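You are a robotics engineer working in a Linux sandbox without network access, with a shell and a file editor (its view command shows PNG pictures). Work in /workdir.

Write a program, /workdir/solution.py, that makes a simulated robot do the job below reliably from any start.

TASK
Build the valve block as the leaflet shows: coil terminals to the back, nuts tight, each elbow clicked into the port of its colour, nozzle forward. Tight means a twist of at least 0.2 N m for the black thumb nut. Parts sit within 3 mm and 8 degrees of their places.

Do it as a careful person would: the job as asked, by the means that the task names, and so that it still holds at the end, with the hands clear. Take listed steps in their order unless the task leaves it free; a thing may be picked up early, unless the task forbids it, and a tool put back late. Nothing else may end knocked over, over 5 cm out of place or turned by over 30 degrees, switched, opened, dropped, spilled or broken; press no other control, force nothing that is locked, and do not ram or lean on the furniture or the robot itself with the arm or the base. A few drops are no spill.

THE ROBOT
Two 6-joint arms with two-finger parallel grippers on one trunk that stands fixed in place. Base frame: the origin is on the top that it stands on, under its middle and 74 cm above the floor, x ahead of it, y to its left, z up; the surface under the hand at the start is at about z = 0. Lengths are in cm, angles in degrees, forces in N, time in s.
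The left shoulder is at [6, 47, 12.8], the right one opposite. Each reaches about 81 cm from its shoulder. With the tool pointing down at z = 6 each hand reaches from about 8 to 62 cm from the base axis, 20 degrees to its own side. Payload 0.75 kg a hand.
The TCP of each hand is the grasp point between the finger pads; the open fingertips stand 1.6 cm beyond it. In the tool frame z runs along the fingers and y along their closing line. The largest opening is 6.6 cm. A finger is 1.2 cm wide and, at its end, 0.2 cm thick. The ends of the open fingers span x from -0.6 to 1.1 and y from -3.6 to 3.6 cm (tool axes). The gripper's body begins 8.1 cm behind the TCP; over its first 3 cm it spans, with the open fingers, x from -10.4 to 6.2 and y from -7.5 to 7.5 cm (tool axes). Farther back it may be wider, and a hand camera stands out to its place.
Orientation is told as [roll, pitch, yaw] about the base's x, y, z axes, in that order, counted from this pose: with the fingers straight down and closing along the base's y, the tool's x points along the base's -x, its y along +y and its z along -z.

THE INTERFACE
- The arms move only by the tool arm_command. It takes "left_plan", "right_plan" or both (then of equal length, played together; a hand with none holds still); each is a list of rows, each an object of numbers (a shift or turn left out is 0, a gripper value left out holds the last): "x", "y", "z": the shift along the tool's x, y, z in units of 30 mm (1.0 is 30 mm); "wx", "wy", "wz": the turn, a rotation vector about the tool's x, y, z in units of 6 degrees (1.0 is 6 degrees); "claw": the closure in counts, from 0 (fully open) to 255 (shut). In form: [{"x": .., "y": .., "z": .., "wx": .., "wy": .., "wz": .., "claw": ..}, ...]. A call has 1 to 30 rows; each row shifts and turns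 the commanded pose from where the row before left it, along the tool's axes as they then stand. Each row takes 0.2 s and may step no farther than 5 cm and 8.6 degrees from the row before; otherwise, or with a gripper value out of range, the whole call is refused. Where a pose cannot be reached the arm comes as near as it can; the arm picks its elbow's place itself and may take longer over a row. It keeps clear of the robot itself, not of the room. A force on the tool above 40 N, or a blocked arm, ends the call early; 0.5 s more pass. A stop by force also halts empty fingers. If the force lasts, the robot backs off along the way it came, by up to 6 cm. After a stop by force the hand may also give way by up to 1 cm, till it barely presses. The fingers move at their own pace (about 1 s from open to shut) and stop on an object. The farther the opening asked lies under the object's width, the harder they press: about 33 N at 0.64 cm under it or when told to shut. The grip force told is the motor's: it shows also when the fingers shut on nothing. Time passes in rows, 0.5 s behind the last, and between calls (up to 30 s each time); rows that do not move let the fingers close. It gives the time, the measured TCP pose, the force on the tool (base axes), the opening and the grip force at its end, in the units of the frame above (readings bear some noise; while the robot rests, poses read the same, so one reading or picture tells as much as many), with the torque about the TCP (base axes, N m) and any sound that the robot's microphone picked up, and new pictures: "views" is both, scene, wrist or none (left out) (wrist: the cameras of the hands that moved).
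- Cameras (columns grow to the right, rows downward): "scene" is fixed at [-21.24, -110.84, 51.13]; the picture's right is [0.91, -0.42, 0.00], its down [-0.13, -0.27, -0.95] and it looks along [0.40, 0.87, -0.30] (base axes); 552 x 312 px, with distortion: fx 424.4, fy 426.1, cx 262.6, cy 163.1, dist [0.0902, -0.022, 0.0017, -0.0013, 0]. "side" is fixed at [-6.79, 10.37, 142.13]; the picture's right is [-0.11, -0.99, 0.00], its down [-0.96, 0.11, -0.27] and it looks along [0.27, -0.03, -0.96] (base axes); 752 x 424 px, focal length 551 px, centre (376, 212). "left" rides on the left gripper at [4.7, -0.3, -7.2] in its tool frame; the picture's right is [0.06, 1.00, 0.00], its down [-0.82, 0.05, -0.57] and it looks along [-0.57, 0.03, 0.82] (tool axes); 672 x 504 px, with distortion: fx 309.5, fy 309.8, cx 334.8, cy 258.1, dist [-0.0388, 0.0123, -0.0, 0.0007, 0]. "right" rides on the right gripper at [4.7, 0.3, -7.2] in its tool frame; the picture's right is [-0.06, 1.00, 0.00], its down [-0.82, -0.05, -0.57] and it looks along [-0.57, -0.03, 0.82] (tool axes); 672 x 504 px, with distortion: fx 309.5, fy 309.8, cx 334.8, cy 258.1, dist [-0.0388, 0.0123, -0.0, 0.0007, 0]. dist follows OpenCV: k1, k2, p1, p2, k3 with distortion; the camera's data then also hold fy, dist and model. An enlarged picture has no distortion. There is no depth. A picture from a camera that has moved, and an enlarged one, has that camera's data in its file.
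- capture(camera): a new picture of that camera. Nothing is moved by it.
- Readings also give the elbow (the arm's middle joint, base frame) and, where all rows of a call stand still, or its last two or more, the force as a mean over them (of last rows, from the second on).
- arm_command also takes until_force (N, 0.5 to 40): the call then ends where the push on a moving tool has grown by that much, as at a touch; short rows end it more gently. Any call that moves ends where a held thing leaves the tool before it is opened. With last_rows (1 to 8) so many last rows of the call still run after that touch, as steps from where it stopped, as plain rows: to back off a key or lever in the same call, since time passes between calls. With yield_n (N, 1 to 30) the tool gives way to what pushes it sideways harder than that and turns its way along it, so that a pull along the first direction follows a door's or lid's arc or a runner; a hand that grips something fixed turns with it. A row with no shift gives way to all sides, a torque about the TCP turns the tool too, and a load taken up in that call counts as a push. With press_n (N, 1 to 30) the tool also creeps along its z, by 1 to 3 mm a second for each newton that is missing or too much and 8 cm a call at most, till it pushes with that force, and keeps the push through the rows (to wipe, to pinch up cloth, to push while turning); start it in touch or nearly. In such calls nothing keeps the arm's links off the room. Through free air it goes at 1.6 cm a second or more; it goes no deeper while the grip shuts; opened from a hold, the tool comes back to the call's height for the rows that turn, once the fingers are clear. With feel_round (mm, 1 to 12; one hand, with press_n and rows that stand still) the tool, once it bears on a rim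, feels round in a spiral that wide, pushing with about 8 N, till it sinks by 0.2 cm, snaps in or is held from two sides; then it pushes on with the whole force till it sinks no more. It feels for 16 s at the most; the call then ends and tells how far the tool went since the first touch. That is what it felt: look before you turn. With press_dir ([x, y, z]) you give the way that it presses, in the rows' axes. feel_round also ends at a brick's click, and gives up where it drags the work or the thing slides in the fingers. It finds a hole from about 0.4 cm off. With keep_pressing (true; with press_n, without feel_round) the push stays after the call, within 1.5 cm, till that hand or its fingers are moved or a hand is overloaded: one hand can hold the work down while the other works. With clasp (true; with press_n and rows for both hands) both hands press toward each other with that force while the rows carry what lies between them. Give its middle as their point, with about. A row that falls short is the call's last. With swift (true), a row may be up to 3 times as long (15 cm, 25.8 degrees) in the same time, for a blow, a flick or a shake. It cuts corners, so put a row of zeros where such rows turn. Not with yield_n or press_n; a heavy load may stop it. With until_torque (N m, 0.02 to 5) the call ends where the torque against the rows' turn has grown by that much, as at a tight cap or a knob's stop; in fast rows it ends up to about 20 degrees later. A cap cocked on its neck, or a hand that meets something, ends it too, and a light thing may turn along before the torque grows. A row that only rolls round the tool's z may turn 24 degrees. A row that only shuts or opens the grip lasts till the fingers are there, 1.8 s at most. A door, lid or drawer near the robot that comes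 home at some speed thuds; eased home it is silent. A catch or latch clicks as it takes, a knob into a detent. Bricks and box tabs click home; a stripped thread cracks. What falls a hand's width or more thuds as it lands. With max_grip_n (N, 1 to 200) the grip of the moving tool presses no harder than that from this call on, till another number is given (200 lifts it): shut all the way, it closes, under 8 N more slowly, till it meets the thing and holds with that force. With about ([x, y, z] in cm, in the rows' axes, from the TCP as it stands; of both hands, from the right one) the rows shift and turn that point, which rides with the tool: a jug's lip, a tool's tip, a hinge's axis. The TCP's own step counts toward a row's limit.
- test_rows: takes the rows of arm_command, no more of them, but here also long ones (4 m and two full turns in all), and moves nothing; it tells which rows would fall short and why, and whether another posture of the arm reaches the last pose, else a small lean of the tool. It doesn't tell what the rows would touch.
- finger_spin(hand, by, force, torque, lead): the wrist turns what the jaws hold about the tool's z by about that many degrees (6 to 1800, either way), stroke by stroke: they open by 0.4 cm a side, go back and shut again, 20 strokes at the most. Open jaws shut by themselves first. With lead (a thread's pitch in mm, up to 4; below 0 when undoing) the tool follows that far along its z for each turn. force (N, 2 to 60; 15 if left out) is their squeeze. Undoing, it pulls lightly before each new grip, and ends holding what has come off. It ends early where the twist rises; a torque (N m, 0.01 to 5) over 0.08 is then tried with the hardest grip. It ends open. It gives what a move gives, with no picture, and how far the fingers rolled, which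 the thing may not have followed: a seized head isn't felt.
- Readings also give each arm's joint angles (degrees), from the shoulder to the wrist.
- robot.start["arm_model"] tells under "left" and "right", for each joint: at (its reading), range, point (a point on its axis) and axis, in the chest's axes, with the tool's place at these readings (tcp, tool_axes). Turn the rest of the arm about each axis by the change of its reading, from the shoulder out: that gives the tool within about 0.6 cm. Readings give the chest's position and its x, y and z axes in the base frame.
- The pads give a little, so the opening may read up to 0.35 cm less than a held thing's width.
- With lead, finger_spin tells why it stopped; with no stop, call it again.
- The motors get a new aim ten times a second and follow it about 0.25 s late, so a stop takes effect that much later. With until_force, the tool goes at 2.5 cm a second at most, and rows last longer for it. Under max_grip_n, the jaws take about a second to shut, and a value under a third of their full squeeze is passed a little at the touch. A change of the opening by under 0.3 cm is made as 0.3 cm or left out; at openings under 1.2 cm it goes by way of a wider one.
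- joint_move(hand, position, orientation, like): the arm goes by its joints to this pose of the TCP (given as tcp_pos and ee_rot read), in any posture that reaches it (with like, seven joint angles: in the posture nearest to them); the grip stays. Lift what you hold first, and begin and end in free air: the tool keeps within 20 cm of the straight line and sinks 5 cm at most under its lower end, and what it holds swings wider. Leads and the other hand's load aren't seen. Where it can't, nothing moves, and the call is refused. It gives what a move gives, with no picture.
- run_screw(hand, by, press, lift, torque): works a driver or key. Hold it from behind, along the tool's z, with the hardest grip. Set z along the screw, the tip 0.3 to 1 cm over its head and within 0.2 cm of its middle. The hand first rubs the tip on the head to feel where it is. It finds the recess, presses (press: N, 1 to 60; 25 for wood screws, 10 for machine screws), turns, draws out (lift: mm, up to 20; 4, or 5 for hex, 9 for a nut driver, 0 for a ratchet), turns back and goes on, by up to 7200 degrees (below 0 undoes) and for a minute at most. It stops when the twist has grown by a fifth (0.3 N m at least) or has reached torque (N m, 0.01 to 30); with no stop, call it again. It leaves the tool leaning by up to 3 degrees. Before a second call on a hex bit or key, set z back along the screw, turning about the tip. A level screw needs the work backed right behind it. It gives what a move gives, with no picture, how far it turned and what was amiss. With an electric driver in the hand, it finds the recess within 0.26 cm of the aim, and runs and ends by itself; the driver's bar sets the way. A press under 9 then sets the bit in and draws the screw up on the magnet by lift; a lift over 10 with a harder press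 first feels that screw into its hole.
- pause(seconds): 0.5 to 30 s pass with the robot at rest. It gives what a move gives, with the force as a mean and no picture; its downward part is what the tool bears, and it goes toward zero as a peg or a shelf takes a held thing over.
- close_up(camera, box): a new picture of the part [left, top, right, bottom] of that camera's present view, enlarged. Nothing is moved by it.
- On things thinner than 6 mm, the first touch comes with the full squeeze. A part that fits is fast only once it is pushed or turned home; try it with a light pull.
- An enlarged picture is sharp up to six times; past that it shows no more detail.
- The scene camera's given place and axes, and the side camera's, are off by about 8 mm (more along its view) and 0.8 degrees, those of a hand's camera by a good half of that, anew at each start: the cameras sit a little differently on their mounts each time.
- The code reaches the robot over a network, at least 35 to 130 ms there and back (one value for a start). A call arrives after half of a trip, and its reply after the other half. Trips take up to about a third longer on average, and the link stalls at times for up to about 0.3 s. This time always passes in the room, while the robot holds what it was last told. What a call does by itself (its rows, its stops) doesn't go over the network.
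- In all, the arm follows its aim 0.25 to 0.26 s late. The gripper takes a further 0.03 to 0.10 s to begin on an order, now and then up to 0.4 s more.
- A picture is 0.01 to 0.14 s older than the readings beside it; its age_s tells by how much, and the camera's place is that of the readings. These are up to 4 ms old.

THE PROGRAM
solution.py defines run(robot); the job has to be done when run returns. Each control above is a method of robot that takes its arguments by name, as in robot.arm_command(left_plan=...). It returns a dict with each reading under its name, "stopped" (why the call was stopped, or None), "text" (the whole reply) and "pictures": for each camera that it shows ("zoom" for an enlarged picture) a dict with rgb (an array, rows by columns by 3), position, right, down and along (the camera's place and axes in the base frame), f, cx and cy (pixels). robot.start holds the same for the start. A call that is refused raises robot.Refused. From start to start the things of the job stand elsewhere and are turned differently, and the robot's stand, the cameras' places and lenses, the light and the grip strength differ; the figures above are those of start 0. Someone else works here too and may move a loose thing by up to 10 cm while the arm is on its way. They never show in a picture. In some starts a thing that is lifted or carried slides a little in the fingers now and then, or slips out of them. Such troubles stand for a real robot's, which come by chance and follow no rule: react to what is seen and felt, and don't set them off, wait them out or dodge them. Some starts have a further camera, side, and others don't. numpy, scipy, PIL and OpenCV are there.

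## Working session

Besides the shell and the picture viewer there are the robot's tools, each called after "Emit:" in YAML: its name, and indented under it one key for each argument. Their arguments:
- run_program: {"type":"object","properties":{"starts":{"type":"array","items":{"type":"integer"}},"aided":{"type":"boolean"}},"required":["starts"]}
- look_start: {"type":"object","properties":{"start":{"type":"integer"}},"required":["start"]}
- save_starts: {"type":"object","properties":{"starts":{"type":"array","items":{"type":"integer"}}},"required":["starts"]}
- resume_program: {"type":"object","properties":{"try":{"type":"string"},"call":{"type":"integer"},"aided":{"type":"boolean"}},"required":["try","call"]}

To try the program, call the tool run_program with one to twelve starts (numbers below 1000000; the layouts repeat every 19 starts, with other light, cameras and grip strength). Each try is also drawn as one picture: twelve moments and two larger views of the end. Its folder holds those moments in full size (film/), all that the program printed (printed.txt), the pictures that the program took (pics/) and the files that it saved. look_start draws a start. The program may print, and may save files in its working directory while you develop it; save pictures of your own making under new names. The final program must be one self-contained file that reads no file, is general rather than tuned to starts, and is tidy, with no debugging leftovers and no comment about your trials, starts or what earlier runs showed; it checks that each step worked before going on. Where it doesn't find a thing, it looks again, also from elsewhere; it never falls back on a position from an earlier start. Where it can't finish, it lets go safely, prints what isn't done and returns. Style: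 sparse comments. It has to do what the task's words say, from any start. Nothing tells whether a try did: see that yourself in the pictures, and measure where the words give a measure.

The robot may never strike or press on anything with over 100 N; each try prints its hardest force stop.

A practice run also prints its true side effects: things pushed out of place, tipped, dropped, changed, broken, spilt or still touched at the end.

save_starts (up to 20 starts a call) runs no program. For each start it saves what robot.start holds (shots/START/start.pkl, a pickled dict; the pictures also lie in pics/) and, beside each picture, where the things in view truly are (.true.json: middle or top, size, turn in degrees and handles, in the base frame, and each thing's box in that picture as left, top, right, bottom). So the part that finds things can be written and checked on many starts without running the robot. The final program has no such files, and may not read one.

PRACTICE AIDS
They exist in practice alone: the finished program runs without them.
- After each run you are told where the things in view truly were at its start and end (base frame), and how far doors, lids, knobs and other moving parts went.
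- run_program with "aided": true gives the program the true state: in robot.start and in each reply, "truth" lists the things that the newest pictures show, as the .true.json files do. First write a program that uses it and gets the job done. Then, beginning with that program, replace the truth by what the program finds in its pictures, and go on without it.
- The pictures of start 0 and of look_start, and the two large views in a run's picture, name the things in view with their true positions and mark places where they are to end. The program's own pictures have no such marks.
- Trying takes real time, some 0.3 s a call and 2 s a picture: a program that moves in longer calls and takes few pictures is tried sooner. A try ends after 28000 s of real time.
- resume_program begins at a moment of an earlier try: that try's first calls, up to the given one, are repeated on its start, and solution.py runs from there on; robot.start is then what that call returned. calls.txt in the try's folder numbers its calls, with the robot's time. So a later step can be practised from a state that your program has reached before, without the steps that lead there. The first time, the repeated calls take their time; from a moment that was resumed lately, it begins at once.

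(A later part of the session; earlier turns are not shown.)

Emit:
run_program:
  starts: [400,401,402,403,404,405,406,407,408,409,410,411]

```text
start 400: the program ran to its end; ended at 1392 s after 839 calls; force stops 0; side effects: none; picture: runs/079_start400/film.png
truly, at the start (base frame, cm): valve plunger middle [26.5, 33.8, 1.4], turned -108.0 degrees; valve coil middle [25.3, 18.4, 1.4], turned -55.0 degrees; valve plunger middle [30.5, 39.3, 1.4], turned 126.0 degrees; valve coil middle [31.3, 15.9, 1.4], turned -78.0 degrees; valve plunger middle [15.7, 8.2, 1.4], turned 39.0 degrees; valve coil middle [23.6, 27.7, 1.4], turned 110.0 degrees; valve plunger middle [21.3, 22.9, 1.4], turned 137.0 degrees; valve coil middle [12.1, 33.2, 1.4], turned 133.0 degrees; clamp bar middle [21.4, -1.9, 0.5], turned -97.0 degrees; red hose elbow middle [50.0, -24.5, 0.8], turned -163.0 degrees; yellow hose elbow middle [28.2, -18.5, 0.8], turned 64.0 degrees; green hose elbow middle [29.3, -39.4, 0.8], turned 141.0 degrees; blue hose elbow middle [46.0, -31.2, 0.8], turned 111.0 degrees; black thumb nut middle [31.2, -26.2, 0.8], turned -132.0 degrees; black thumb nut middle [23.0, -22.1, 0.8], turned -179.0 degrees; air manifold middle [31.4, 0.0, 4.6], turned -90.0 degrees
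truly, at the end (base frame, cm): valve plunger middle [31.9, -2.0, 4.4], turned -101.0 degrees; valve coil middle [32.2, 2.0, 4.4], turned -89.0 degrees; valve plunger middle [31.9, -6.0, 4.4], turned 82.0 degrees; valve coil middle [32.2, -2.0, 4.4], turned -91.0 degrees; valve plunger middle [31.9, 6.0, 4.4], turned 102.0 degrees; valve coil middle [32.2, -6.0, 4.4], turned -90.0 degrees; valve plunger middle [31.9, 2.0, 4.4], turned -170.0 degrees; valve coil middle [32.2, 6.0, 4.4], turned -90.0 degrees; clamp bar middle [31.9, 0.1, 6.2], turned -90.0 degrees; red hose elbow middle [27.8, 6.0, 3.3], turned -90.0 degrees; yellow hose elbow middle [27.8, 2.0, 3.3], turned -90.0 degrees; green hose elbow middle [27.8, -2.0, 3.3], turned -90.0 degrees; blue hose elbow middle [27.8, -6.0, 3.3], turned -90.0 degrees; black thumb nut middle [31.9, 9.6, 7.4], turned 148.0 degrees; black thumb nut middle [31.9, -9.6, 7.5], turned 130.0 degrees; hex bolt middle [51.5, -51.7, 0.9], turned -89.0 degrees
The valve block is built.

start 401: the program ran to its end; ended at 1666 s after 1024 calls; force stops 0; side effects: none; picture: runs/079_start401/film.png
truly, at the start (base frame, cm): valve coil middle [34.9, -11.0, 1.4], turned -54.0 degrees; valve coil middle [9.2, 16.4, 1.4], turned -28.0 degrees; valve plunger middle [49.2, 13.3, 1.4], turned 25.0 degrees; valve coil middle [21.9, 5.6, 1.4], turned -63.0 degrees; valve plunger middle [13.7, 12.9, 1.4], turned -172.0 degrees; valve coil middle [18.2, 32.0, 1.4], turned -63.0 degrees; clamp bar middle [15.5, -14.6, 0.5], turned -103.0 degrees; red hose elbow middle [29.2, -55.3, 0.8], turned -174.0 degrees; yellow hose elbow middle [34.5, -20.7, 0.8], turned 69.0 degrees; green hose elbow middle [20.4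, -52.2, 0.8], turned 118.0 degrees; blue hose elbow middle [41.4, -37.6, 0.8], turned 42.0 degrees; black thumb nut middle [2.1, -11.4, 0.8], turned 26.0 degrees; black thumb nut middle [21.8, -32.4, 0.8], turned 87.0 degrees; air fitting middle [43.2, 42.2, 1.2], turned -94.0 degrees; parts bin middle [50.0, 45.0, 4.3], turned -92.0 degrees; air fitting middle [49.2, 48.2, 1.2], turned -95.0 degrees
truly, at the end (base frame, cm): valve coil middle [27.2, -16.0, 4.4], turned -90.0 degrees; valve coil middle [27.2, -4.0, 4.4], turned -90.0 degrees; valve plunger middle [26.9, -12.0, 4.4], turned 12.0 degrees; valve coil middle [27.2, -12.0, 4.4], turned -91.0 degrees; valve coil middle [27.2, -8.0, 4.4], turned -91.0 degrees; clamp bar middle [26.9, -10.0, 6.2], turned -90.0 degrees; red hose elbow middle [22.8, -4.0, 3.3], turned -90.0 degrees; yellow hose elbow middle [22.8, -8.0, 3.3], turned -90.0 degrees; green hose elbow middle [22.8, -12.0, 3.3], turned -90.0 degrees; blue hose elbow middle [22.8, -16.0, 3.3], turned -91.0 degrees; black thumb nut middle [26.9, -0.4, 7.4], turned -69.0 degrees; black thumb nut middle [26.9, -19.6, 7.5], turned 95.0 degrees; air fitting middle [43.2, 42.2, 1.2], turned -94.0 degrees; parts bin middle [50.0, 45.0, 4.3], turned -92.0 degrees; air manifold middle [26.4, -10.0, 4.6], turned -90.0 degrees; air fitting middle [49.2, 48.2, 1.2], turned -95.0 degrees
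Setback: the bar slipped out of the fingers.
The valve block is built.

start 402: the program ran to its end; ended at 1323 s after 822 calls; force stops 0; side effects: none; picture: runs/079_start402/film.png
truly, at the start (base frame, cm): valve plunger middle [42.4, 28.8, 1.4], turned -81.0 degrees; valve coil middle [49.4, 19.6, 1.4], turned -127.0 degrees; valve plunger middle [53.3, 41.0, 1.4], turned -23.0 degrees; valve coil middle [38.6, 34.8, 1.4], turned -4.0 degrees; valve plunger middle [31.3, 29.0, 1.4], turned 172.0 degrees; valve coil middle [38.1, 27.2, 1.4], turned 130.0 degrees; valve plunger middle [17.5, 18.5, 1.4], turned -102.0 degrees; valve coil middle [27.9, 36.9, 1.4], turned -19.0 degrees; clamp bar middle [27.4, 13.6, 0.5], turned -108.0 degrees; red hose elbow middle [43.6, -34.1, 0.8], turned 86.0 degrees; yellow hose elbow middle [30.8, -19.8, 0.8], turned 28.0 degrees; green hose elbow middle [53.1, -20.9, 0.8], turned -142.0 degrees; blue hose elbow middle [39.2, -11.6, 0.8], turned -59.0 degrees; black thumb nut middle [23.6, -2.1, 0.8], turned -142.0 degrees; black thumb nut middle [38.6, -19.1, 0.8], turned -71.0 degrees; air manifold middle [41.4, 10.0, 4.6], turned -90.0 degrees
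truly, at the end (base frame, cm): valve coil middle [42.1, 12.0, 4.4], turned -90.0 degrees; valve coil middle [42.1, 16.0, 4.4], turned -89.0 degrees; valve coil middle [42.2, 4.0, 4.4], turned -89.0 degrees; valve coil middle [42.2, 8.0, 4.4], turned -93.0 degrees; clamp bar middle [41.9, 10.0, 6.2], turned -90.0 degrees; red hose elbow middle [37.8, 16.0, 3.3], turned -90.0 degrees; yellow hose elbow middle [37.8, 12.0, 3.3], turned -90.0 degrees; green hose elbow middle [37.8, 8.0, 3.3], turned -90.0 degrees; blue hose elbow middle [37.8, 4.0, 3.3], turned -90.0 degrees; black thumb nut middle [41.9, 19.6, 7.4], turned 107.0 degrees; black thumb nut middle [41.9, 0.4, 7.5], turned -94.0 degrees; air manifold middle [41.4, 10.0, 4.6], turned -90.0 degrees
The valve block is built.

start 403: the program ran to its end; ended at 1408 s after 891 calls; force stops 0; side effects: none; picture: runs/079_start403/film.png
truly, at the start (base frame, cm): valve plunger middle [34.8, 9.8, 1.4], turned 83.0 degrees; valve coil middle [26.6, 23.6, 1.4], turned 97.0 degrees; valve plunger middle [11.6, 32.5, 1.4], turned -173.0 degrees; valve coil middle [19.6, 34.2, 1.4], turned -79.0 degrees; valve plunger middle [27.2, 31.8, 1.4], turned 16.0 degrees; valve coil middle [7.9, 22.6, 1.4], turned -115.0 degrees; valve plunger middle [17.7, 17.5, 1.4], turned -168.0 degrees; valve coil middle [24.6, 41.2, 1.4], turned 16.0 degrees; clamp bar middle [10.3, 4.2, 0.5], turned -99.0 degrees; red hose elbow middle [25.0, -18.5, 0.8], turned -144.0 degrees; yellow hose elbow middle [38.8, -18.5, 0.8], turned 179.0 degrees; green hose elbow middle [44.4, -33.2, 0.8], turned -85.0 degrees; blue hose elbow middle [12.0, -21.6, 0.8], turned -47.0 degrees; black thumb nut middle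 [4.9, -15.0, 0.8], turned -147.0 degrees; black thumb nut middle [20.5, -12.3, 0.8], turned -59.0 degrees; leaflet middle [50.1, 12.6, 13.3], turned -90.0 degrees
truly, at the end (base frame, cm): valve plunger middle [26.9, 3.0, 4.4], turned 123.0 degrees; valve coil middle [27.1, 7.0, 4.4], turned -90.0 degrees; valve plunger middle [26.9, 11.0, 4.4], turned -120.0 degrees; valve coil middle [27.1, 11.0, 4.4], turned -90.0 degrees; valve plunger middle [26.9, -1.0, 4.4], turned 30.0 degrees; valve coil middle [27.2, -1.0, 4.4], turned -90.0 degrees; valve plunger middle [26.9, 7.0, 4.4], turned -123.0 degrees; valve coil middle [27.1, 3.0, 4.4], turned -90.0 degrees; clamp bar middle [26.9, 5.0, 6.2], turned -90.0 degrees; red hose elbow middle [22.8, 11.0, 3.3], turned -90.0 degrees; yellow hose elbow middle [22.8, 7.0, 3.3], turned -90.0 degrees; green hose elbow middle [22.8, 3.0, 3.3], turned -90.0 degrees; blue hose elbow middle [22.8, -1.0, 3.3], turned -90.0 degrees; black thumb nut middle [26.9, 14.6, 7.4], turned -26.0 degrees; black thumb nut middle [26.9, -4.6, 7.5], turned -95.0 degrees; hex bolt middle [46.5, -46.7, 0.9], turned -89.0 degrees
The valve block is built.

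start 404: the program ran to its end; ended at 1347 s after 848 calls; force stops 0; side effects: none; picture: runs/079_start404/film.png
truly, at the start (base frame, cm): valve plunger middle [39.8, 38.0, 1.4], turned 118.0 degrees; valve coil middle [17.7, 13.8, 1.4], turned 175.0 degrees; valve plunger middle [33.0, 18.8, 1.4], turned 83.0 degrees; valve coil middle [23.0, 20.9, 1.4], turned -107.0 degrees; valve plunger middle [44.3, 31.6, 1.4], turned 67.0 degrees; valve coil middle [13.0, 22.7, 1.4], turned -112.0 degrees; valve plunger middle [26.6, 26.7, 1.4], turned -78.0 degrees; valve coil middle [19.7, 35.5, 1.4], turned -82.0 degrees; clamp bar middle [35.2, 5.3, 0.5], turned -86.0 degrees; red hose elbow middle [38.7, -36.3, 0.8], turned 170.0 degrees; yellow hose elbow middle [42.9, -22.6, 0.8], turned 72.0 degrees; green hose elbow middle [32.5, -12.1, 1.0], turned 90.0 degrees; blue hose elbow middle [28.4, -25.8, 0.8], turned -34.0 degrees; black thumb nut middle [9.6, -1.7, 0.8], turned 81.0 degrees; black thumb nut middle [13.2, -19.8, 0.8], turned 85.0 degrees; leaflet middle [50.2, 4.3, 13.3], turned -88.0 degrees
truly, at the end (base frame, cm): valve plunger middle [26.9, 7.0, 4.4], turned 124.0 degrees; valve coil middle [27.1, -1.0, 4.4], turned -90.0 degrees; valve plunger middle [26.9, 11.0, 4.4], turned 109.0 degrees; valve coil middle [27.2, 11.0, 4.4], turned -90.0 degrees; valve plunger middle [26.9, -1.0, 4.4], turned -11.0 degrees; valve coil middle [27.1, 7.0, 4.4], turned -88.0 degrees; valve plunger middle [26.9, 3.0, 4.4], turned -35.0 degrees; valve coil middle [27.1, 3.0, 4.4], turned -90.0 degrees; clamp bar middle [26.9, 5.0, 6.2], turned -90.0 degrees; red hose elbow middle [22.8, 11.0, 3.3], turned -90.0 degrees; yellow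 hose elbow middle [22.8, 7.0, 3.3], turned -90.0 degrees; green hose elbow middle [22.8, 3.0, 3.3], turned -90.0 degrees; blue hose elbow middle [22.8, -1.0, 3.3], turned -90.0 degrees; black thumb nut middle [26.9, 14.6, 7.4], turned -158.0 degrees; black thumb nut middle [26.9, -4.6, 7.5], turned 86.0 degrees; hex bolt middle [46.5, -46.7, 0.9], turned -89.0 degrees
The valve block is built.

start 405: the program ran to its end; ended at 2015 s after 1246 calls; force stops 0; side effects: none; picture: runs/079_start405/film.png
truly, at the start (base frame, cm): valve plunger middle [17.5, 12.4, 1.4], turned -20.0 degrees; valve coil middle [14.1, 22.3, 1.4], turned 161.0 degrees; valve plunger middle [25.6, 40.1, 1.4], turned 142.0 degrees; valve coil middle [20.0, 36.4, 1.4], turned -105.0 degrees; valve plunger middle [34.4, -0.7, 1.4], turned -117.0 degrees; valve coil middle [5.7, 23.6, 1.4], turned -149.0 degrees; valve plunger middle [37.2, 18.3, 1.4], turned 13.0 degrees; valve coil middle [10.5, 33.5, 1.4], turned 5.0 degrees; clamp bar middle [10.8, 6.5, 0.5], turned 88.0 degrees; red hose elbow middle [46.7, -15.4, 0.8], turned 74.0 degrees; yellow hose elbow middle [39.0, -13.6, 0.8], turned 139.0 degrees; green hose elbow middle [28.6, -21.7, 0.8], turned -50.0 degrees; blue hose elbow middle [37.0, 7.3, 0.8], turned 55.0 degrees; black thumb nut middle [17.8, -2.3, 0.8], turned 51.0 degrees; black thumb nut middle [38.8, -27.1, 0.8], turned 104.0 degrees; air manifold middle [26.4, 10.0, 4.6], turned -90.0 degrees
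truly, at the end (base frame, cm): valve plunger middle [26.9, 3.9, 4.4], turned 57.0 degrees; valve coil middle [27.1, 12.0, 4.4], turned -90.0 degrees; valve plunger middle [26.9, 12.0, 4.4], turned 124.0 degrees; valve coil middle [27.1, 16.0, 4.4], turned -89.0 degrees; valve plunger middle [26.9, 8.0, 4.4], turned -79.0 degrees; valve coil middle [27.2, 8.0, 4.4], turned -90.0 degrees; valve plunger middle [26.9, 16.0, 4.4], turned 146.0 degrees; valve coil middle [27.1, 3.9, 4.4], turned -89.0 degrees; clamp bar middle [26.8, 9.9, 6.2], turned 90.0 degrees; red hose elbow middle [22.8, 16.0, 3.3], turned -90.0 degrees; yellow hose elbow middle [22.8, 12.0, 3.3], turned -90.0 degrees; green hose elbow middle [22.8, 8.0, 3.3], turned -90.0 degrees; blue hose elbow middle [22.8, 4.0, 3.3], turned -90.0 degrees; black thumb nut middle [26.9, 19.6, 7.4], turned -118.0 degrees; black thumb nut middle [26.9, 0.4, 7.5], turned 90.0 degrees; hex bolt middle [46.5, -41.7, 0.9], turned -89.0 degrees
Setback: the coil is not where it was.
Setback: no grasp brings the coil to its seat.
Setback: no grasp brings the coil to its seat.
Setback: no grasp brings the coil to its seat.
Setback: no grasp brings the coil to its seat.
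Setback: no grasp brings the coil to its seat.
Setback: the coil is out of sight or out of reach.
Setback: no grasp brings the coil to its seat.
The valve block is built.

start 406: the program ran to its end; ended at 1277 s after 813 calls; force stops 0; side effects: none; picture: runs/079_start406/film.png
truly, at the start (base frame, cm): valve plunger middle [43.6, 8.8, 1.4], turned -122.0 degrees; valve coil middle [42.9, -1.4, 1.4], turned -153.0 degrees; valve plunger middle [21.8, 25.5, 1.4], turned -55.0 degrees; valve coil middle [28.3, 20.1, 1.4], turned -168.0 degrees; valve plunger middle [22.5, 12.9, 1.4], turned -66.0 degrees; valve coil middle [12.6, 8.8, 1.4], turned -46.0 degrees; valve plunger middle [23.1, 7.6, 1.4], turned -22.0 degrees; valve coil middle [18.9, 34.1, 1.4], turned 19.0 degrees; clamp bar middle [19.0, -3.3, 0.5], turned -93.0 degrees; red hose elbow middle [10.9, -29.0, 0.8], turned -144.0 degrees; yellow hose elbow middle [28.8, -36.7, 0.8], turned 16.0 degrees; green hose elbow middle [43.8, -35.9, 0.8], turned 144.0 degrees; blue hose elbow middle [25.2, -19.0, 0.8], turned -113.0 degrees; black thumb nut middle [32.7, -17.8, 0.8], turned -169.0 degrees; black thumb nut middle [24.1, -5.4, 0.8], turned 104.0 degrees; air manifold middle [31.4, 0.0, 4.6], turned -90.0 degrees
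truly, at the end (base frame, cm): valve coil middle [32.1, -2.0, 4.4], turned -91.0 degrees; valve coil middle [32.1, 2.0, 4.4], turned -93.0 degrees; valve coil middle [32.1, 6.0, 4.4], turned -90.0 degrees; valve coil middle [32.1, -6.0, 4.4], turned -90.0 degrees; clamp bar middle [31.9, 0.0, 6.2], turned -90.0 degrees; red hose elbow middle [27.8, 6.0, 3.3], turned -89.0 degrees; yellow hose elbow middle [27.8, 2.0, 3.3], turned -90.0 degrees; green hose elbow middle [27.8, -2.0, 3.3], turned -90.0 degrees; blue hose elbow middle [27.8, -6.0, 3.3], turned -90.0 degrees; black thumb nut middle [31.9, -9.6, 7.5], turned -172.0 degrees; black thumb nut middle [31.9, 9.6, 7.4], turned -75.0 degrees; air fitting middle [48.2, 52.2, 1.2], turned -94.0 degrees; hex bolt middle [51.5, -51.7, 0.9], turned -89.0 degrees; parts bin middle [55.0, 55.0, 4.3], turned -92.0 degrees; hex bolt middle [56.0, -51.6, 0.9], turned -89.0 degrees; parts bin middle [55.0, -55.0, 4.3], turned -88.0 degrees
The valve block is built.

start 407: the program ran to its end; ended at 1458 s after 919 calls; force stops 0; side effects: none; picture: runs/079_start407/film.png
truly, at the start (base frame, cm): valve plunger middle [12.4, 23.7, 1.4], turned -88.0 degrees; valve coil middle [27.0, 12.6, 1.4], turned 178.0 degrees; valve plunger middle [14.6, 13.4, 1.4], turned 50.0 degrees; valve coil middle [24.0, 20.6, 1.4], turned -109.0 degrees; valve plunger middle [17.9, 24.8, 1.4], turned 51.0 degrees; valve coil middle [8.3, 15.5, 1.4], turned 151.0 degrees; valve plunger middle [35.9, 0.4, 1.4], turned 41.0 degrees; valve coil middle [19.8, 30.2, 1.4], turned 6.0 degrees; clamp bar middle [11.9, -0.7, 0.5], turned -102.0 degrees; red hose elbow middle [28.3, -23.6, 0.8], turned 141.0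 degrees; yellow hose elbow middle [39.7, -34.5, 0.8], turned -81.0 degrees; green hose elbow middle [19.0, -4.9, 0.8], turned -54.0 degrees; blue hose elbow middle [34.1, -18.0, 0.8], turned -160.0 degrees; black thumb nut middle [23.4, -36.3, 0.8], turned -58.0 degrees; black thumb nut middle [-2.0, -28.5, 0.8], turned -147.0 degrees; leaflet middle [50.5, -6.8, 13.3], turned -87.0 degrees
truly, at the end (base frame, cm): valve plunger middle [26.9, -3.0, 4.4], turned -40.0 degrees; valve coil middle [27.1, 1.0, 4.4], turned -90.0 degrees; valve plunger middle [26.9, -7.0, 4.4], turned 166.0 degrees; valve coil middle [27.2, -3.0, 4.4], turned -91.0 degrees; valve plunger middle [26.9, 1.0, 4.4], turned 99.0 degrees; valve coil middle [27.2, -11.0, 4.4], turned -90.0 degrees; valve plunger middle [26.9, -11.0, 4.4], turned -123.0 degrees; valve coil middle [27.2, -7.1, 4.4], turned -90.0 degrees; clamp bar middle [26.9, -5.0, 6.2], turned -90.0 degrees; red hose elbow middle [22.8, 1.0, 3.3], turned -90.0 degrees; yellow hose elbow middle [22.8, -3.0, 3.3], turned -90.0 degrees; green hose elbow middle [22.8, -7.0, 3.3], turned -90.0 degrees; blue hose elbow middle [22.8, -11.0, 3.3], turned -90.0 degrees; black thumb nut middle [26.9, -14.6, 7.5], turned -51.0 degrees; black thumb nut middle [26.9, 4.6, 7.4], turned -36.0 degrees; parts bin middle [50.0, 50.0, 4.3], turned -92.0 degrees
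The valve block is built.

start 408: the program ran to its end; ended at 1538 s after 932 calls; force stops 0; side effects: none; picture: runs/079_start408/film.png
truly, at the start (base frame, cm): valve plunger middle [2.3, 20.7, 1.4], turned 7.0 degrees; valve coil middle [26.8, 10.9, 1.4], turned -29.0 degrees; valve plunger middle [9.1, 16.0, 1.4], turned 90.0 degrees; valve coil middle [36.4, 25.6, 1.4], turned 123.0 degrees; valve plunger middle [17.0, -7.6, 1.4], turned 126.0 degrees; valve coil middle [14.6, 17.4, 1.4], turned 71.0 degrees; valve plunger middle [6.1, -4.8, 1.4], turned 133.0 degrees; valve coil middle [23.4, 20.0, 1.4], turned 61.0 degrees; clamp bar middle [12.8, 0.6, 0.5], turned -88.0 degrees; red hose elbow middle [22.2, -47.1, 0.8], turned -86.0 degrees; yellow hose elbow middle [36.6, -16.1, 0.8], turned -39.0 degrees; green hose elbow middle [21.3, -22.1, 0.8], turned -21.0 degrees; blue hose elbow middle [48.5, -38.3, 0.8], turned 162.0 degrees; black thumb nut middle [20.8, -39.5, 0.8], turned 97.0 degrees; black thumb nut middle [6.5, -11.5, 0.8], turned -88.0 degrees; air fitting middle [43.2, 47.2, 1.2], turned -94.0 degrees
truly, at the end (base frame, cm): valve coil middle [27.1, -3.0, 4.4], turned -90.0 degrees; valve coil middle [27.1, -11.1, 4.4], turned -91.0 degrees; valve coil middle [27.1, -7.1, 4.4], turned -90.0 degrees; valve coil middle [27.1, 1.0, 4.4], turned -90.0 degrees; clamp bar middle [26.9, -5.1, 6.2], turned -90.0 degrees; red hose elbow middle [22.8, 1.0, 3.3], turned -90.0 degrees; yellow hose elbow middle [22.8, -3.0, 3.3], turned -90.0 degrees; green hose elbow middle [22.8, -7.0, 3.3], turned -90.0 degrees; blue hose elbow middle [22.8, -11.0, 3.3], turned -90.0 degrees; black thumb nut middle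 [26.9, 4.6, 7.4], turned -163.0 degrees; black thumb nut middle [26.9, -14.6, 7.5], turned -46.0 degrees; air fitting middle [43.2, 47.2, 1.2], turned -94.0 degrees; parts bin middle [50.0, 50.0, 4.3], turned -92.0 degrees; air fitting middle [49.2, 53.2, 1.2], turned -95.0 degrees; air manifold middle [26.4, -5.0, 4.6], turned -90.0 degrees; hex bolt middle [51.0, -56.6, 0.9], turned -89.0 degrees
Setback: the bar is not where it was.
The valve block is built.

start 409: the program ran to its end; ended at 1365 s after 835 calls; force stops 0; side effects: none; picture: runs/079_start409/film.png
truly, at the start (base frame, cm): valve plunger middle [32.3, 33.2, 1.4], turned 101.0 degrees; valve coil middle [31.7, 15.4, 1.4], turned -104.0 degrees; valve plunger middle [12.2, 21.3, 1.4], turned 122.0 degrees; valve coil middle [26.5, 21.1, 1.4], turned -59.0 degrees; valve plunger middle [40.9, -4.7, 1.4], turned 154.0 degrees; valve coil middle [16.0, 14.4, 1.4], turned -80.0 degrees; valve plunger middle [26.1, 35.9, 1.4], turned -141.0 degrees; valve coil middle [5.5, 25.4, 1.4], turned -103.0 degrees; clamp bar middle [15.5, -0.4, 0.5], turned -68.0 degrees; red hose elbow middle [45.2, -19.7, 0.8], turned -100.0 degrees; yellow hose elbow middle [13.1, -15.9, 0.8], turned 1.0 degrees; green hose elbow middle [29.5, -27.0, 0.8], turned -73.0 degrees; blue hose elbow middle [47.0, -37.4, 0.8], turned -89.0 degrees; black thumb nut middle [29.8, -16.5, 0.8], turned -163.0 degrees; black thumb nut middle [14.2, -30.9, 0.8], turned 45.0 degrees; air manifold middle [31.4, 0.0, 4.6], turned -90.0 degrees
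truly, at the end (base frame, cm): valve coil middle [32.1, 6.0, 4.4], turned -90.0 degrees; valve plunger middle [31.9, 6.0, 4.4], turned 101.0 degrees; valve coil middle [32.2, 2.0, 4.4], turned -90.0 degrees; valve coil middle [32.1, -6.0, 4.4], turned -90.0 degrees; valve coil middle [32.2, -2.0, 4.4], turned -90.0 degrees; clamp bar middle [31.9, 0.0, 6.2], turned -90.0 degrees; red hose elbow middle [27.8, 6.0, 3.3], turned -90.0 degrees; yellow hose elbow middle [27.8, 2.0, 3.3], turned -90.0 degrees; green hose elbow middle [27.8, -2.0, 3.3], turned -89.0 degrees; blue hose elbow middle [27.8, -6.0, 3.3], turned -90.0 degrees; black thumb nut middle [31.9, -9.6, 7.5], turned 134.0 degrees; black thumb nut middle [31.9, 9.6, 7.4], turned 93.0 degrees; air fitting middle [48.2, 52.2, 1.2], turned -94.0 degrees; hex bolt middle [51.5, -51.7, 0.9], turned -89.0 degrees; hex bolt middle [56.0, -51.6, 0.9], turned -89.0 degrees; parts bin middle [55.0, 55.0, 4.3], turned -92.0 degrees
The valve block is built.

start 410: the program ran to its end; ended at 1424 s after 861 calls; force stops 0; side effects: none; picture: runs/079_start410/film.png
truly, at the start (base frame, cm): valve plunger middle [46.6, 35.0, 1.4], turned 166.0 degrees; valve coil middle [32.8, 16.5, 1.4], turned -161.0 degrees; valve plunger middle [23.9, 20.2, 1.4], turned -64.0 degrees; valve coil middle [32.2, 22.2, 1.4], turned -75.0 degrees; valve plunger middle [11.1, 15.8, 1.4], turned -144.0 degrees; valve coil middle [18.7, 17.0, 1.4], turned -76.0 degrees; valve plunger middle [17.4, 11.7, 1.4], turned 18.0 degrees; valve coil middle [22.9, 28.6, 1.4], turned -31.0 degrees; clamp bar middle [18.1, -6.4, 0.5], turned -86.0 degrees; red hose elbow middle [27.1, -29.5, 0.8], turned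 86.0 degrees; yellow hose elbow middle [35.9, -47.6, 0.8], turned 169.0 degrees; green hose elbow middle [48.3, -38.1, 0.8], turned 111.0 degrees; blue hose elbow middle [31.5, -17.6, 0.8], turned 78.0 degrees; black thumb nut middle [47.3, -27.0, 0.8], turned -124.0 degrees; black thumb nut middle [20.2, -42.9, 0.8], turned -84.0 degrees; air manifold middle [31.4, 0.0, 4.6], turned -90.0 degrees
truly, at the end (base frame, cm): valve coil middle [32.2, 6.0, 4.4], turned -90.0 degrees; valve coil middle [32.2, -6.0, 4.4], turned -89.0 degrees; valve coil middle [32.2, 2.0, 4.4], turned -90.0 degrees; valve coil middle [32.2, -2.0, 4.4], turned -91.0 degrees; clamp bar middle [31.9, 0.0, 6.2], turned -90.0 degrees; red hose elbow middle [27.8, 6.0, 3.3], turned -90.0 degrees; yellow hose elbow middle [27.8, 2.0, 3.3], turned -90.0 degrees; green hose elbow middle [27.8, -2.0, 3.3], turned -90.0 degrees; blue hose elbow middle [27.8, -6.0, 3.3], turned -90.0 degrees; black thumb nut middle [31.9, 9.6, 7.4], turned 160.0 degrees; black thumb nut middle [31.9, -9.6, 7.5], turned -134.0 degrees; air fitting middle [48.2, 52.2, 1.2], turned -94.0 degrees; hex bolt middle [51.5, -51.7, 0.9], turned -89.0 degrees; leaflet middle [48.3, 11.1, 13.3], turned -94.0 degrees; hex bolt middle [56.1, -51.5, 0.9], turned -89.0 degrees; parts bin middle [55.0, -55.0, 4.3], turned -88.0 degrees
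Setback: the coil is not where it was.
The valve block is built.

start 411: the program ran to its end; ended at 1611 s after 976 calls; force stops 0; side effects: none; picture: runs/079_start411/film.png
truly, at the start (base frame, cm): valve plunger middle [29.1, 14.9, 1.4], turned -174.0 degrees; valve coil middle [35.5, 22.7, 1.4], turned -91.0 degrees; valve plunger middle [42.1, 38.4, 1.4], turned -35.0 degrees; valve coil middle [36.4, 28.0, 1.4], turned -83.0 degrees; valve plunger middle [26.1, -1.2, 1.4], turned -63.0 degrees; valve coil middle [19.9, 18.1, 1.4], turned -13.0 degrees; valve plunger middle [19.8, 22.3, 1.4], turned -57.0 degrees; valve coil middle [29.4, 31.1, 1.4], turned -64.0 degrees; clamp bar middle [49.7, 5.1, 0.5], turned 88.0 degrees; red hose elbow middle [60.9, -20.1, 0.8], turned 148.0 degrees; yellow hose elbow middle [53.2, -18.0, 0.8], turned -28.0 degrees; green hose elbow middle [54.7, -31.6, 0.8], turned -46.0 degrees; blue hose elbow middle [60.9, -30.6, 0.8], turned 100.0 degrees; black thumb nut middle [28.6, -15.9, 0.8], turned 71.0 degrees; black thumb nut middle [35.1, -20.3, 0.8], turned -163.0 degrees; air manifold middle [41.4, 0.0, 4.6], turned -90.0 degrees
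truly, at the end (base frame, cm): valve coil middle [42.1, -2.0, 4.4], turned -90.0 degrees; valve coil middle [42.1, 6.0, 4.4], turned -90.0 degrees; valve coil middle [42.2, -6.0, 4.4], turned -90.0 degrees; valve coil middle [42.2, 2.0, 4.4], turned -90.0 degrees; clamp bar middle [41.9, 0.0, 6.2], turned -90.0 degrees; red hose elbow middle [37.8, 6.0, 3.3], turned -90.0 degrees; yellow hose elbow middle [37.8, 2.0, 3.3], turned -90.0 degrees; green hose elbow middle [37.8, -2.0, 3.3], turned -90.0 degrees; blue hose elbow middle [37.8, -6.0, 3.3], turned -90.0 degrees; black thumb nut middle [41.9, -9.6, 7.5], turned 40.0 degrees; black thumb nut middle [41.9, 9.6, 7.4], turned 21.0 degrees
Setback: the fingers did not get the bar.
Setback: no grasp brings the bar to its seat.
Setback: no grasp brings the bar to its seat.
The valve block is built.
```

```bash
cd /workdir && md5sum solution.py dev/bak/solution_079.py && wc -l solution.py && python3 -m py_compile solution.py && echo compiled && grep -nE "open\(|pickle|truth|imwrite|\.save\(|np\.load" solution.py | head; ls runs | tail -14; cat runs/079_start405/printed.txt | head -60
```

```text
4f35f2dd421f23c6edd61845dff393da  solution.py
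4f35f2dd421f23c6edd61845dff393da  dev/bak/solution_079.py
1831 solution.py
compiled
078_start74
078_start87
079_start400
079_start401
079_start402
079_start403
079_start404
079_start405
079_start406
079_start407
079_start408
079_start409
079_start410
079_start411
Setback: the coil is not where it was.
Setback: no grasp brings the coil to its seat.
Setback: no grasp brings the coil to its seat.
Setback: no grasp brings the coil to its seat.
Setback: no grasp brings the coil to its seat.
Setback: no grasp brings the coil to its seat.
Setback: the coil is out of sight or out of reach.
Setback: no grasp brings the coil to its seat.
The valve block is built.
```

```bash
cd /workdir && for s in 400 401 402 403 404 405 406 407 408 409 410 411; do echo "== $s"; cat runs/079_start$s/printed.txt | head -20; done; ls runs/079_start405
```

```text
== 400
The valve block is built.
== 401
Setback: the bar slipped out of the fingers.
The valve block is built.
== 402
The valve block is built.
== 403
The valve block is built.
== 404
The valve block is built.
== 405
Setback: the coil is not where it was.
Setback: no grasp brings the coil to its seat.
Setback: no grasp brings the coil to its seat.
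Setback: no grasp brings the coil to its seat.
Setback: no grasp brings the coil to its seat.
Setback: no grasp brings the coil to its seat.
Setback: the coil is out of sight or out of reach.
Setback: no grasp brings the coil to its seat.
The valve block is built.
== 406
The valve block is built.
== 407
The valve block is built.
== 408
Setback: the bar is not where it was.
The valve block is built.
== 409
The valve block is built.
== 410
Setback: the coil is not where it was.
The valve block is built.
== 411
Setback: the fingers did not get the bar.
Setback: no grasp brings the bar to its seat.
Setback: no grasp brings the bar to its seat.
The valve block is built.
calls.txt
film
film.png
pics
printed.txt
solution.py
```

View /workdir/runs/079_start405/film.png

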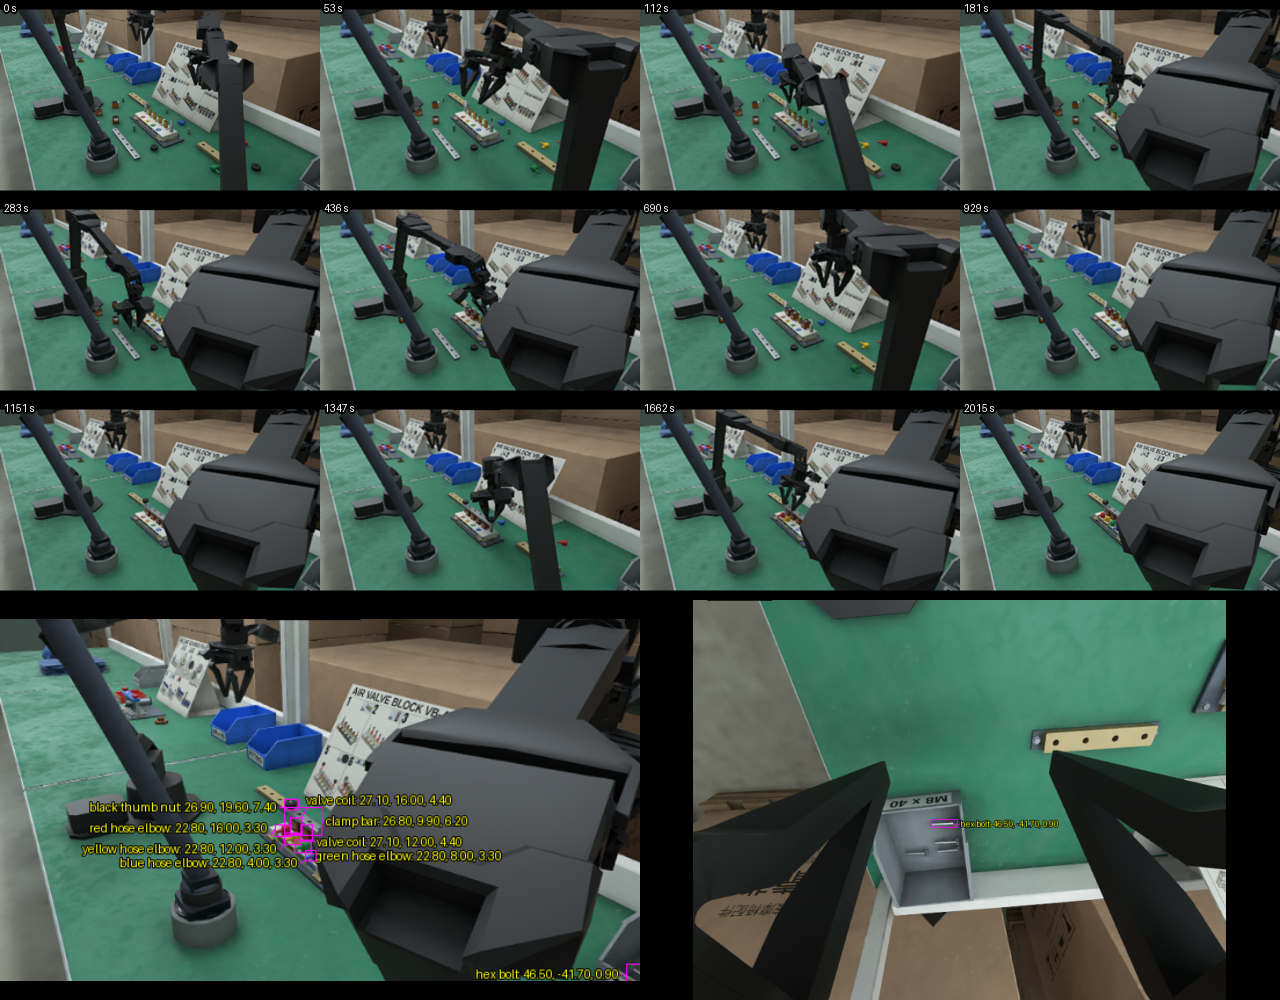

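```bash
cd /workdir && for s in 400 401 402 403 404 405 406 407 408 409 410 411; do md5sum runs/079_start$s/solution.py; done; grep -n "#" solution.py | head -80
```

```text
4f35f2dd421f23c6edd61845dff393da  runs/079_start400/solution.py
4f35f2dd421f23c6edd61845dff393da  runs/079_start401/solution.py
4f35f2dd421f23c6edd61845dff393da  runs/079_start402/solution.py
4f35f2dd421f23c6edd61845dff393da  runs/079_start403/solution.py
4f35f2dd421f23c6edd61845dff393da  runs/079_start404/solution.py
4f35f2dd421f23c6edd61845dff393da  runs/079_start405/solution.py
4f35f2dd421f23c6edd61845dff393da  runs/079_start406/solution.py
4f35f2dd421f23c6edd61845dff393da  runs/079_start407/solution.py
4f35f2dd421f23c6edd61845dff393da  runs/079_start408/solution.py
4f35f2dd421f23c6edd61845dff393da  runs/079_start409/solution.py
4f35f2dd421f23c6edd61845dff393da  runs/079_start410/solution.py
4f35f2dd421f23c6edd61845dff393da  runs/079_start411/solution.py
22:# ---------------------------------------------------------------- geometry
143:# ---------------------------------------------------------------- shapes
145:# How the logarithm of the colour changes on crossing an edge inward.
225:# ---------------------------------------------------------------- the things on the bench
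229:NUT_GRIP = 7.95  # pads at this height hold the knob all the way down the thread
231:TIP, WIDE = 1.6, 6.62  # the fingertips' place along the tool, and their widest opening
390:# ---------------------------------------------------------------- pictures
392:# Colours as logarithms of red and of blue over green, once the mat's has been brought to its own.
588:# ---------------------------------------------------------------- finding things
708:# ---------------------------------------------------------------- the arms
713:    WAIST = -75.5, 63  # farther round, the arm would meet its own foot
714:    SLACK = np.array([0.3, 0.55, 0.4, 0.2, 0.25, 0.35])  # how far friction keeps each joint behind its aim
715:    STIFFNESS = np.array([5, 5, 3, 1, 1, 1])  # N m a degree
716:    DOUBT = np.r_[[1, 0.4, 0.4, 2.5, 2.5, 2.5], [0.2, 0.2],  # the joints' offsets and sag
717:                  [0.35, 0.35, 0.5, 0.5, 0.5, 0.5], [1.5, 0.4, 0.2, 0.1, 0.1, 0.2]]  # the camera's mount, the stand
776:        home = self.chain.ik(tool(self.chain.shoulder + (35, 0, -5)))[0]  # here the tip is where it is read
936:            if ground.free(self.locate(across), wide, self.load, 2).all():  # a stretched arm hangs low
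1095:        for T, end in itertools.product(self.racks, (-9, 9)):  # a rack's bolts look like plungers
1205:# ---------------------------------------------------------------- choosing grasps
1335:# ---------------------------------------------------------------- the job
1445:        if kind is COIL:  # its colours look alike when it stands on its head
1550:            tilts = (0, 5, -5) + (12, -12, 25, -25) * (kind is not NUT)  # a nut's outline fits many tilts
1648:        for short in 0.06, 0.25, 0, 0.35:  # pressing drives the tip of a leaning hand forward
1653:            for height in 4, 1.5:  # it may have tilted in the fingers
1670:        # A part that binds this near its seat is let go: pulling it back could lift the manifold.
1742:            if not arm.roll((0 if bearing else first) - arm.q[5], 23, until_torque=0.25):  # a finger met the bar
1811:            self.bench.built.remove(thing)  # a later elbow's fitting may have turned it
```

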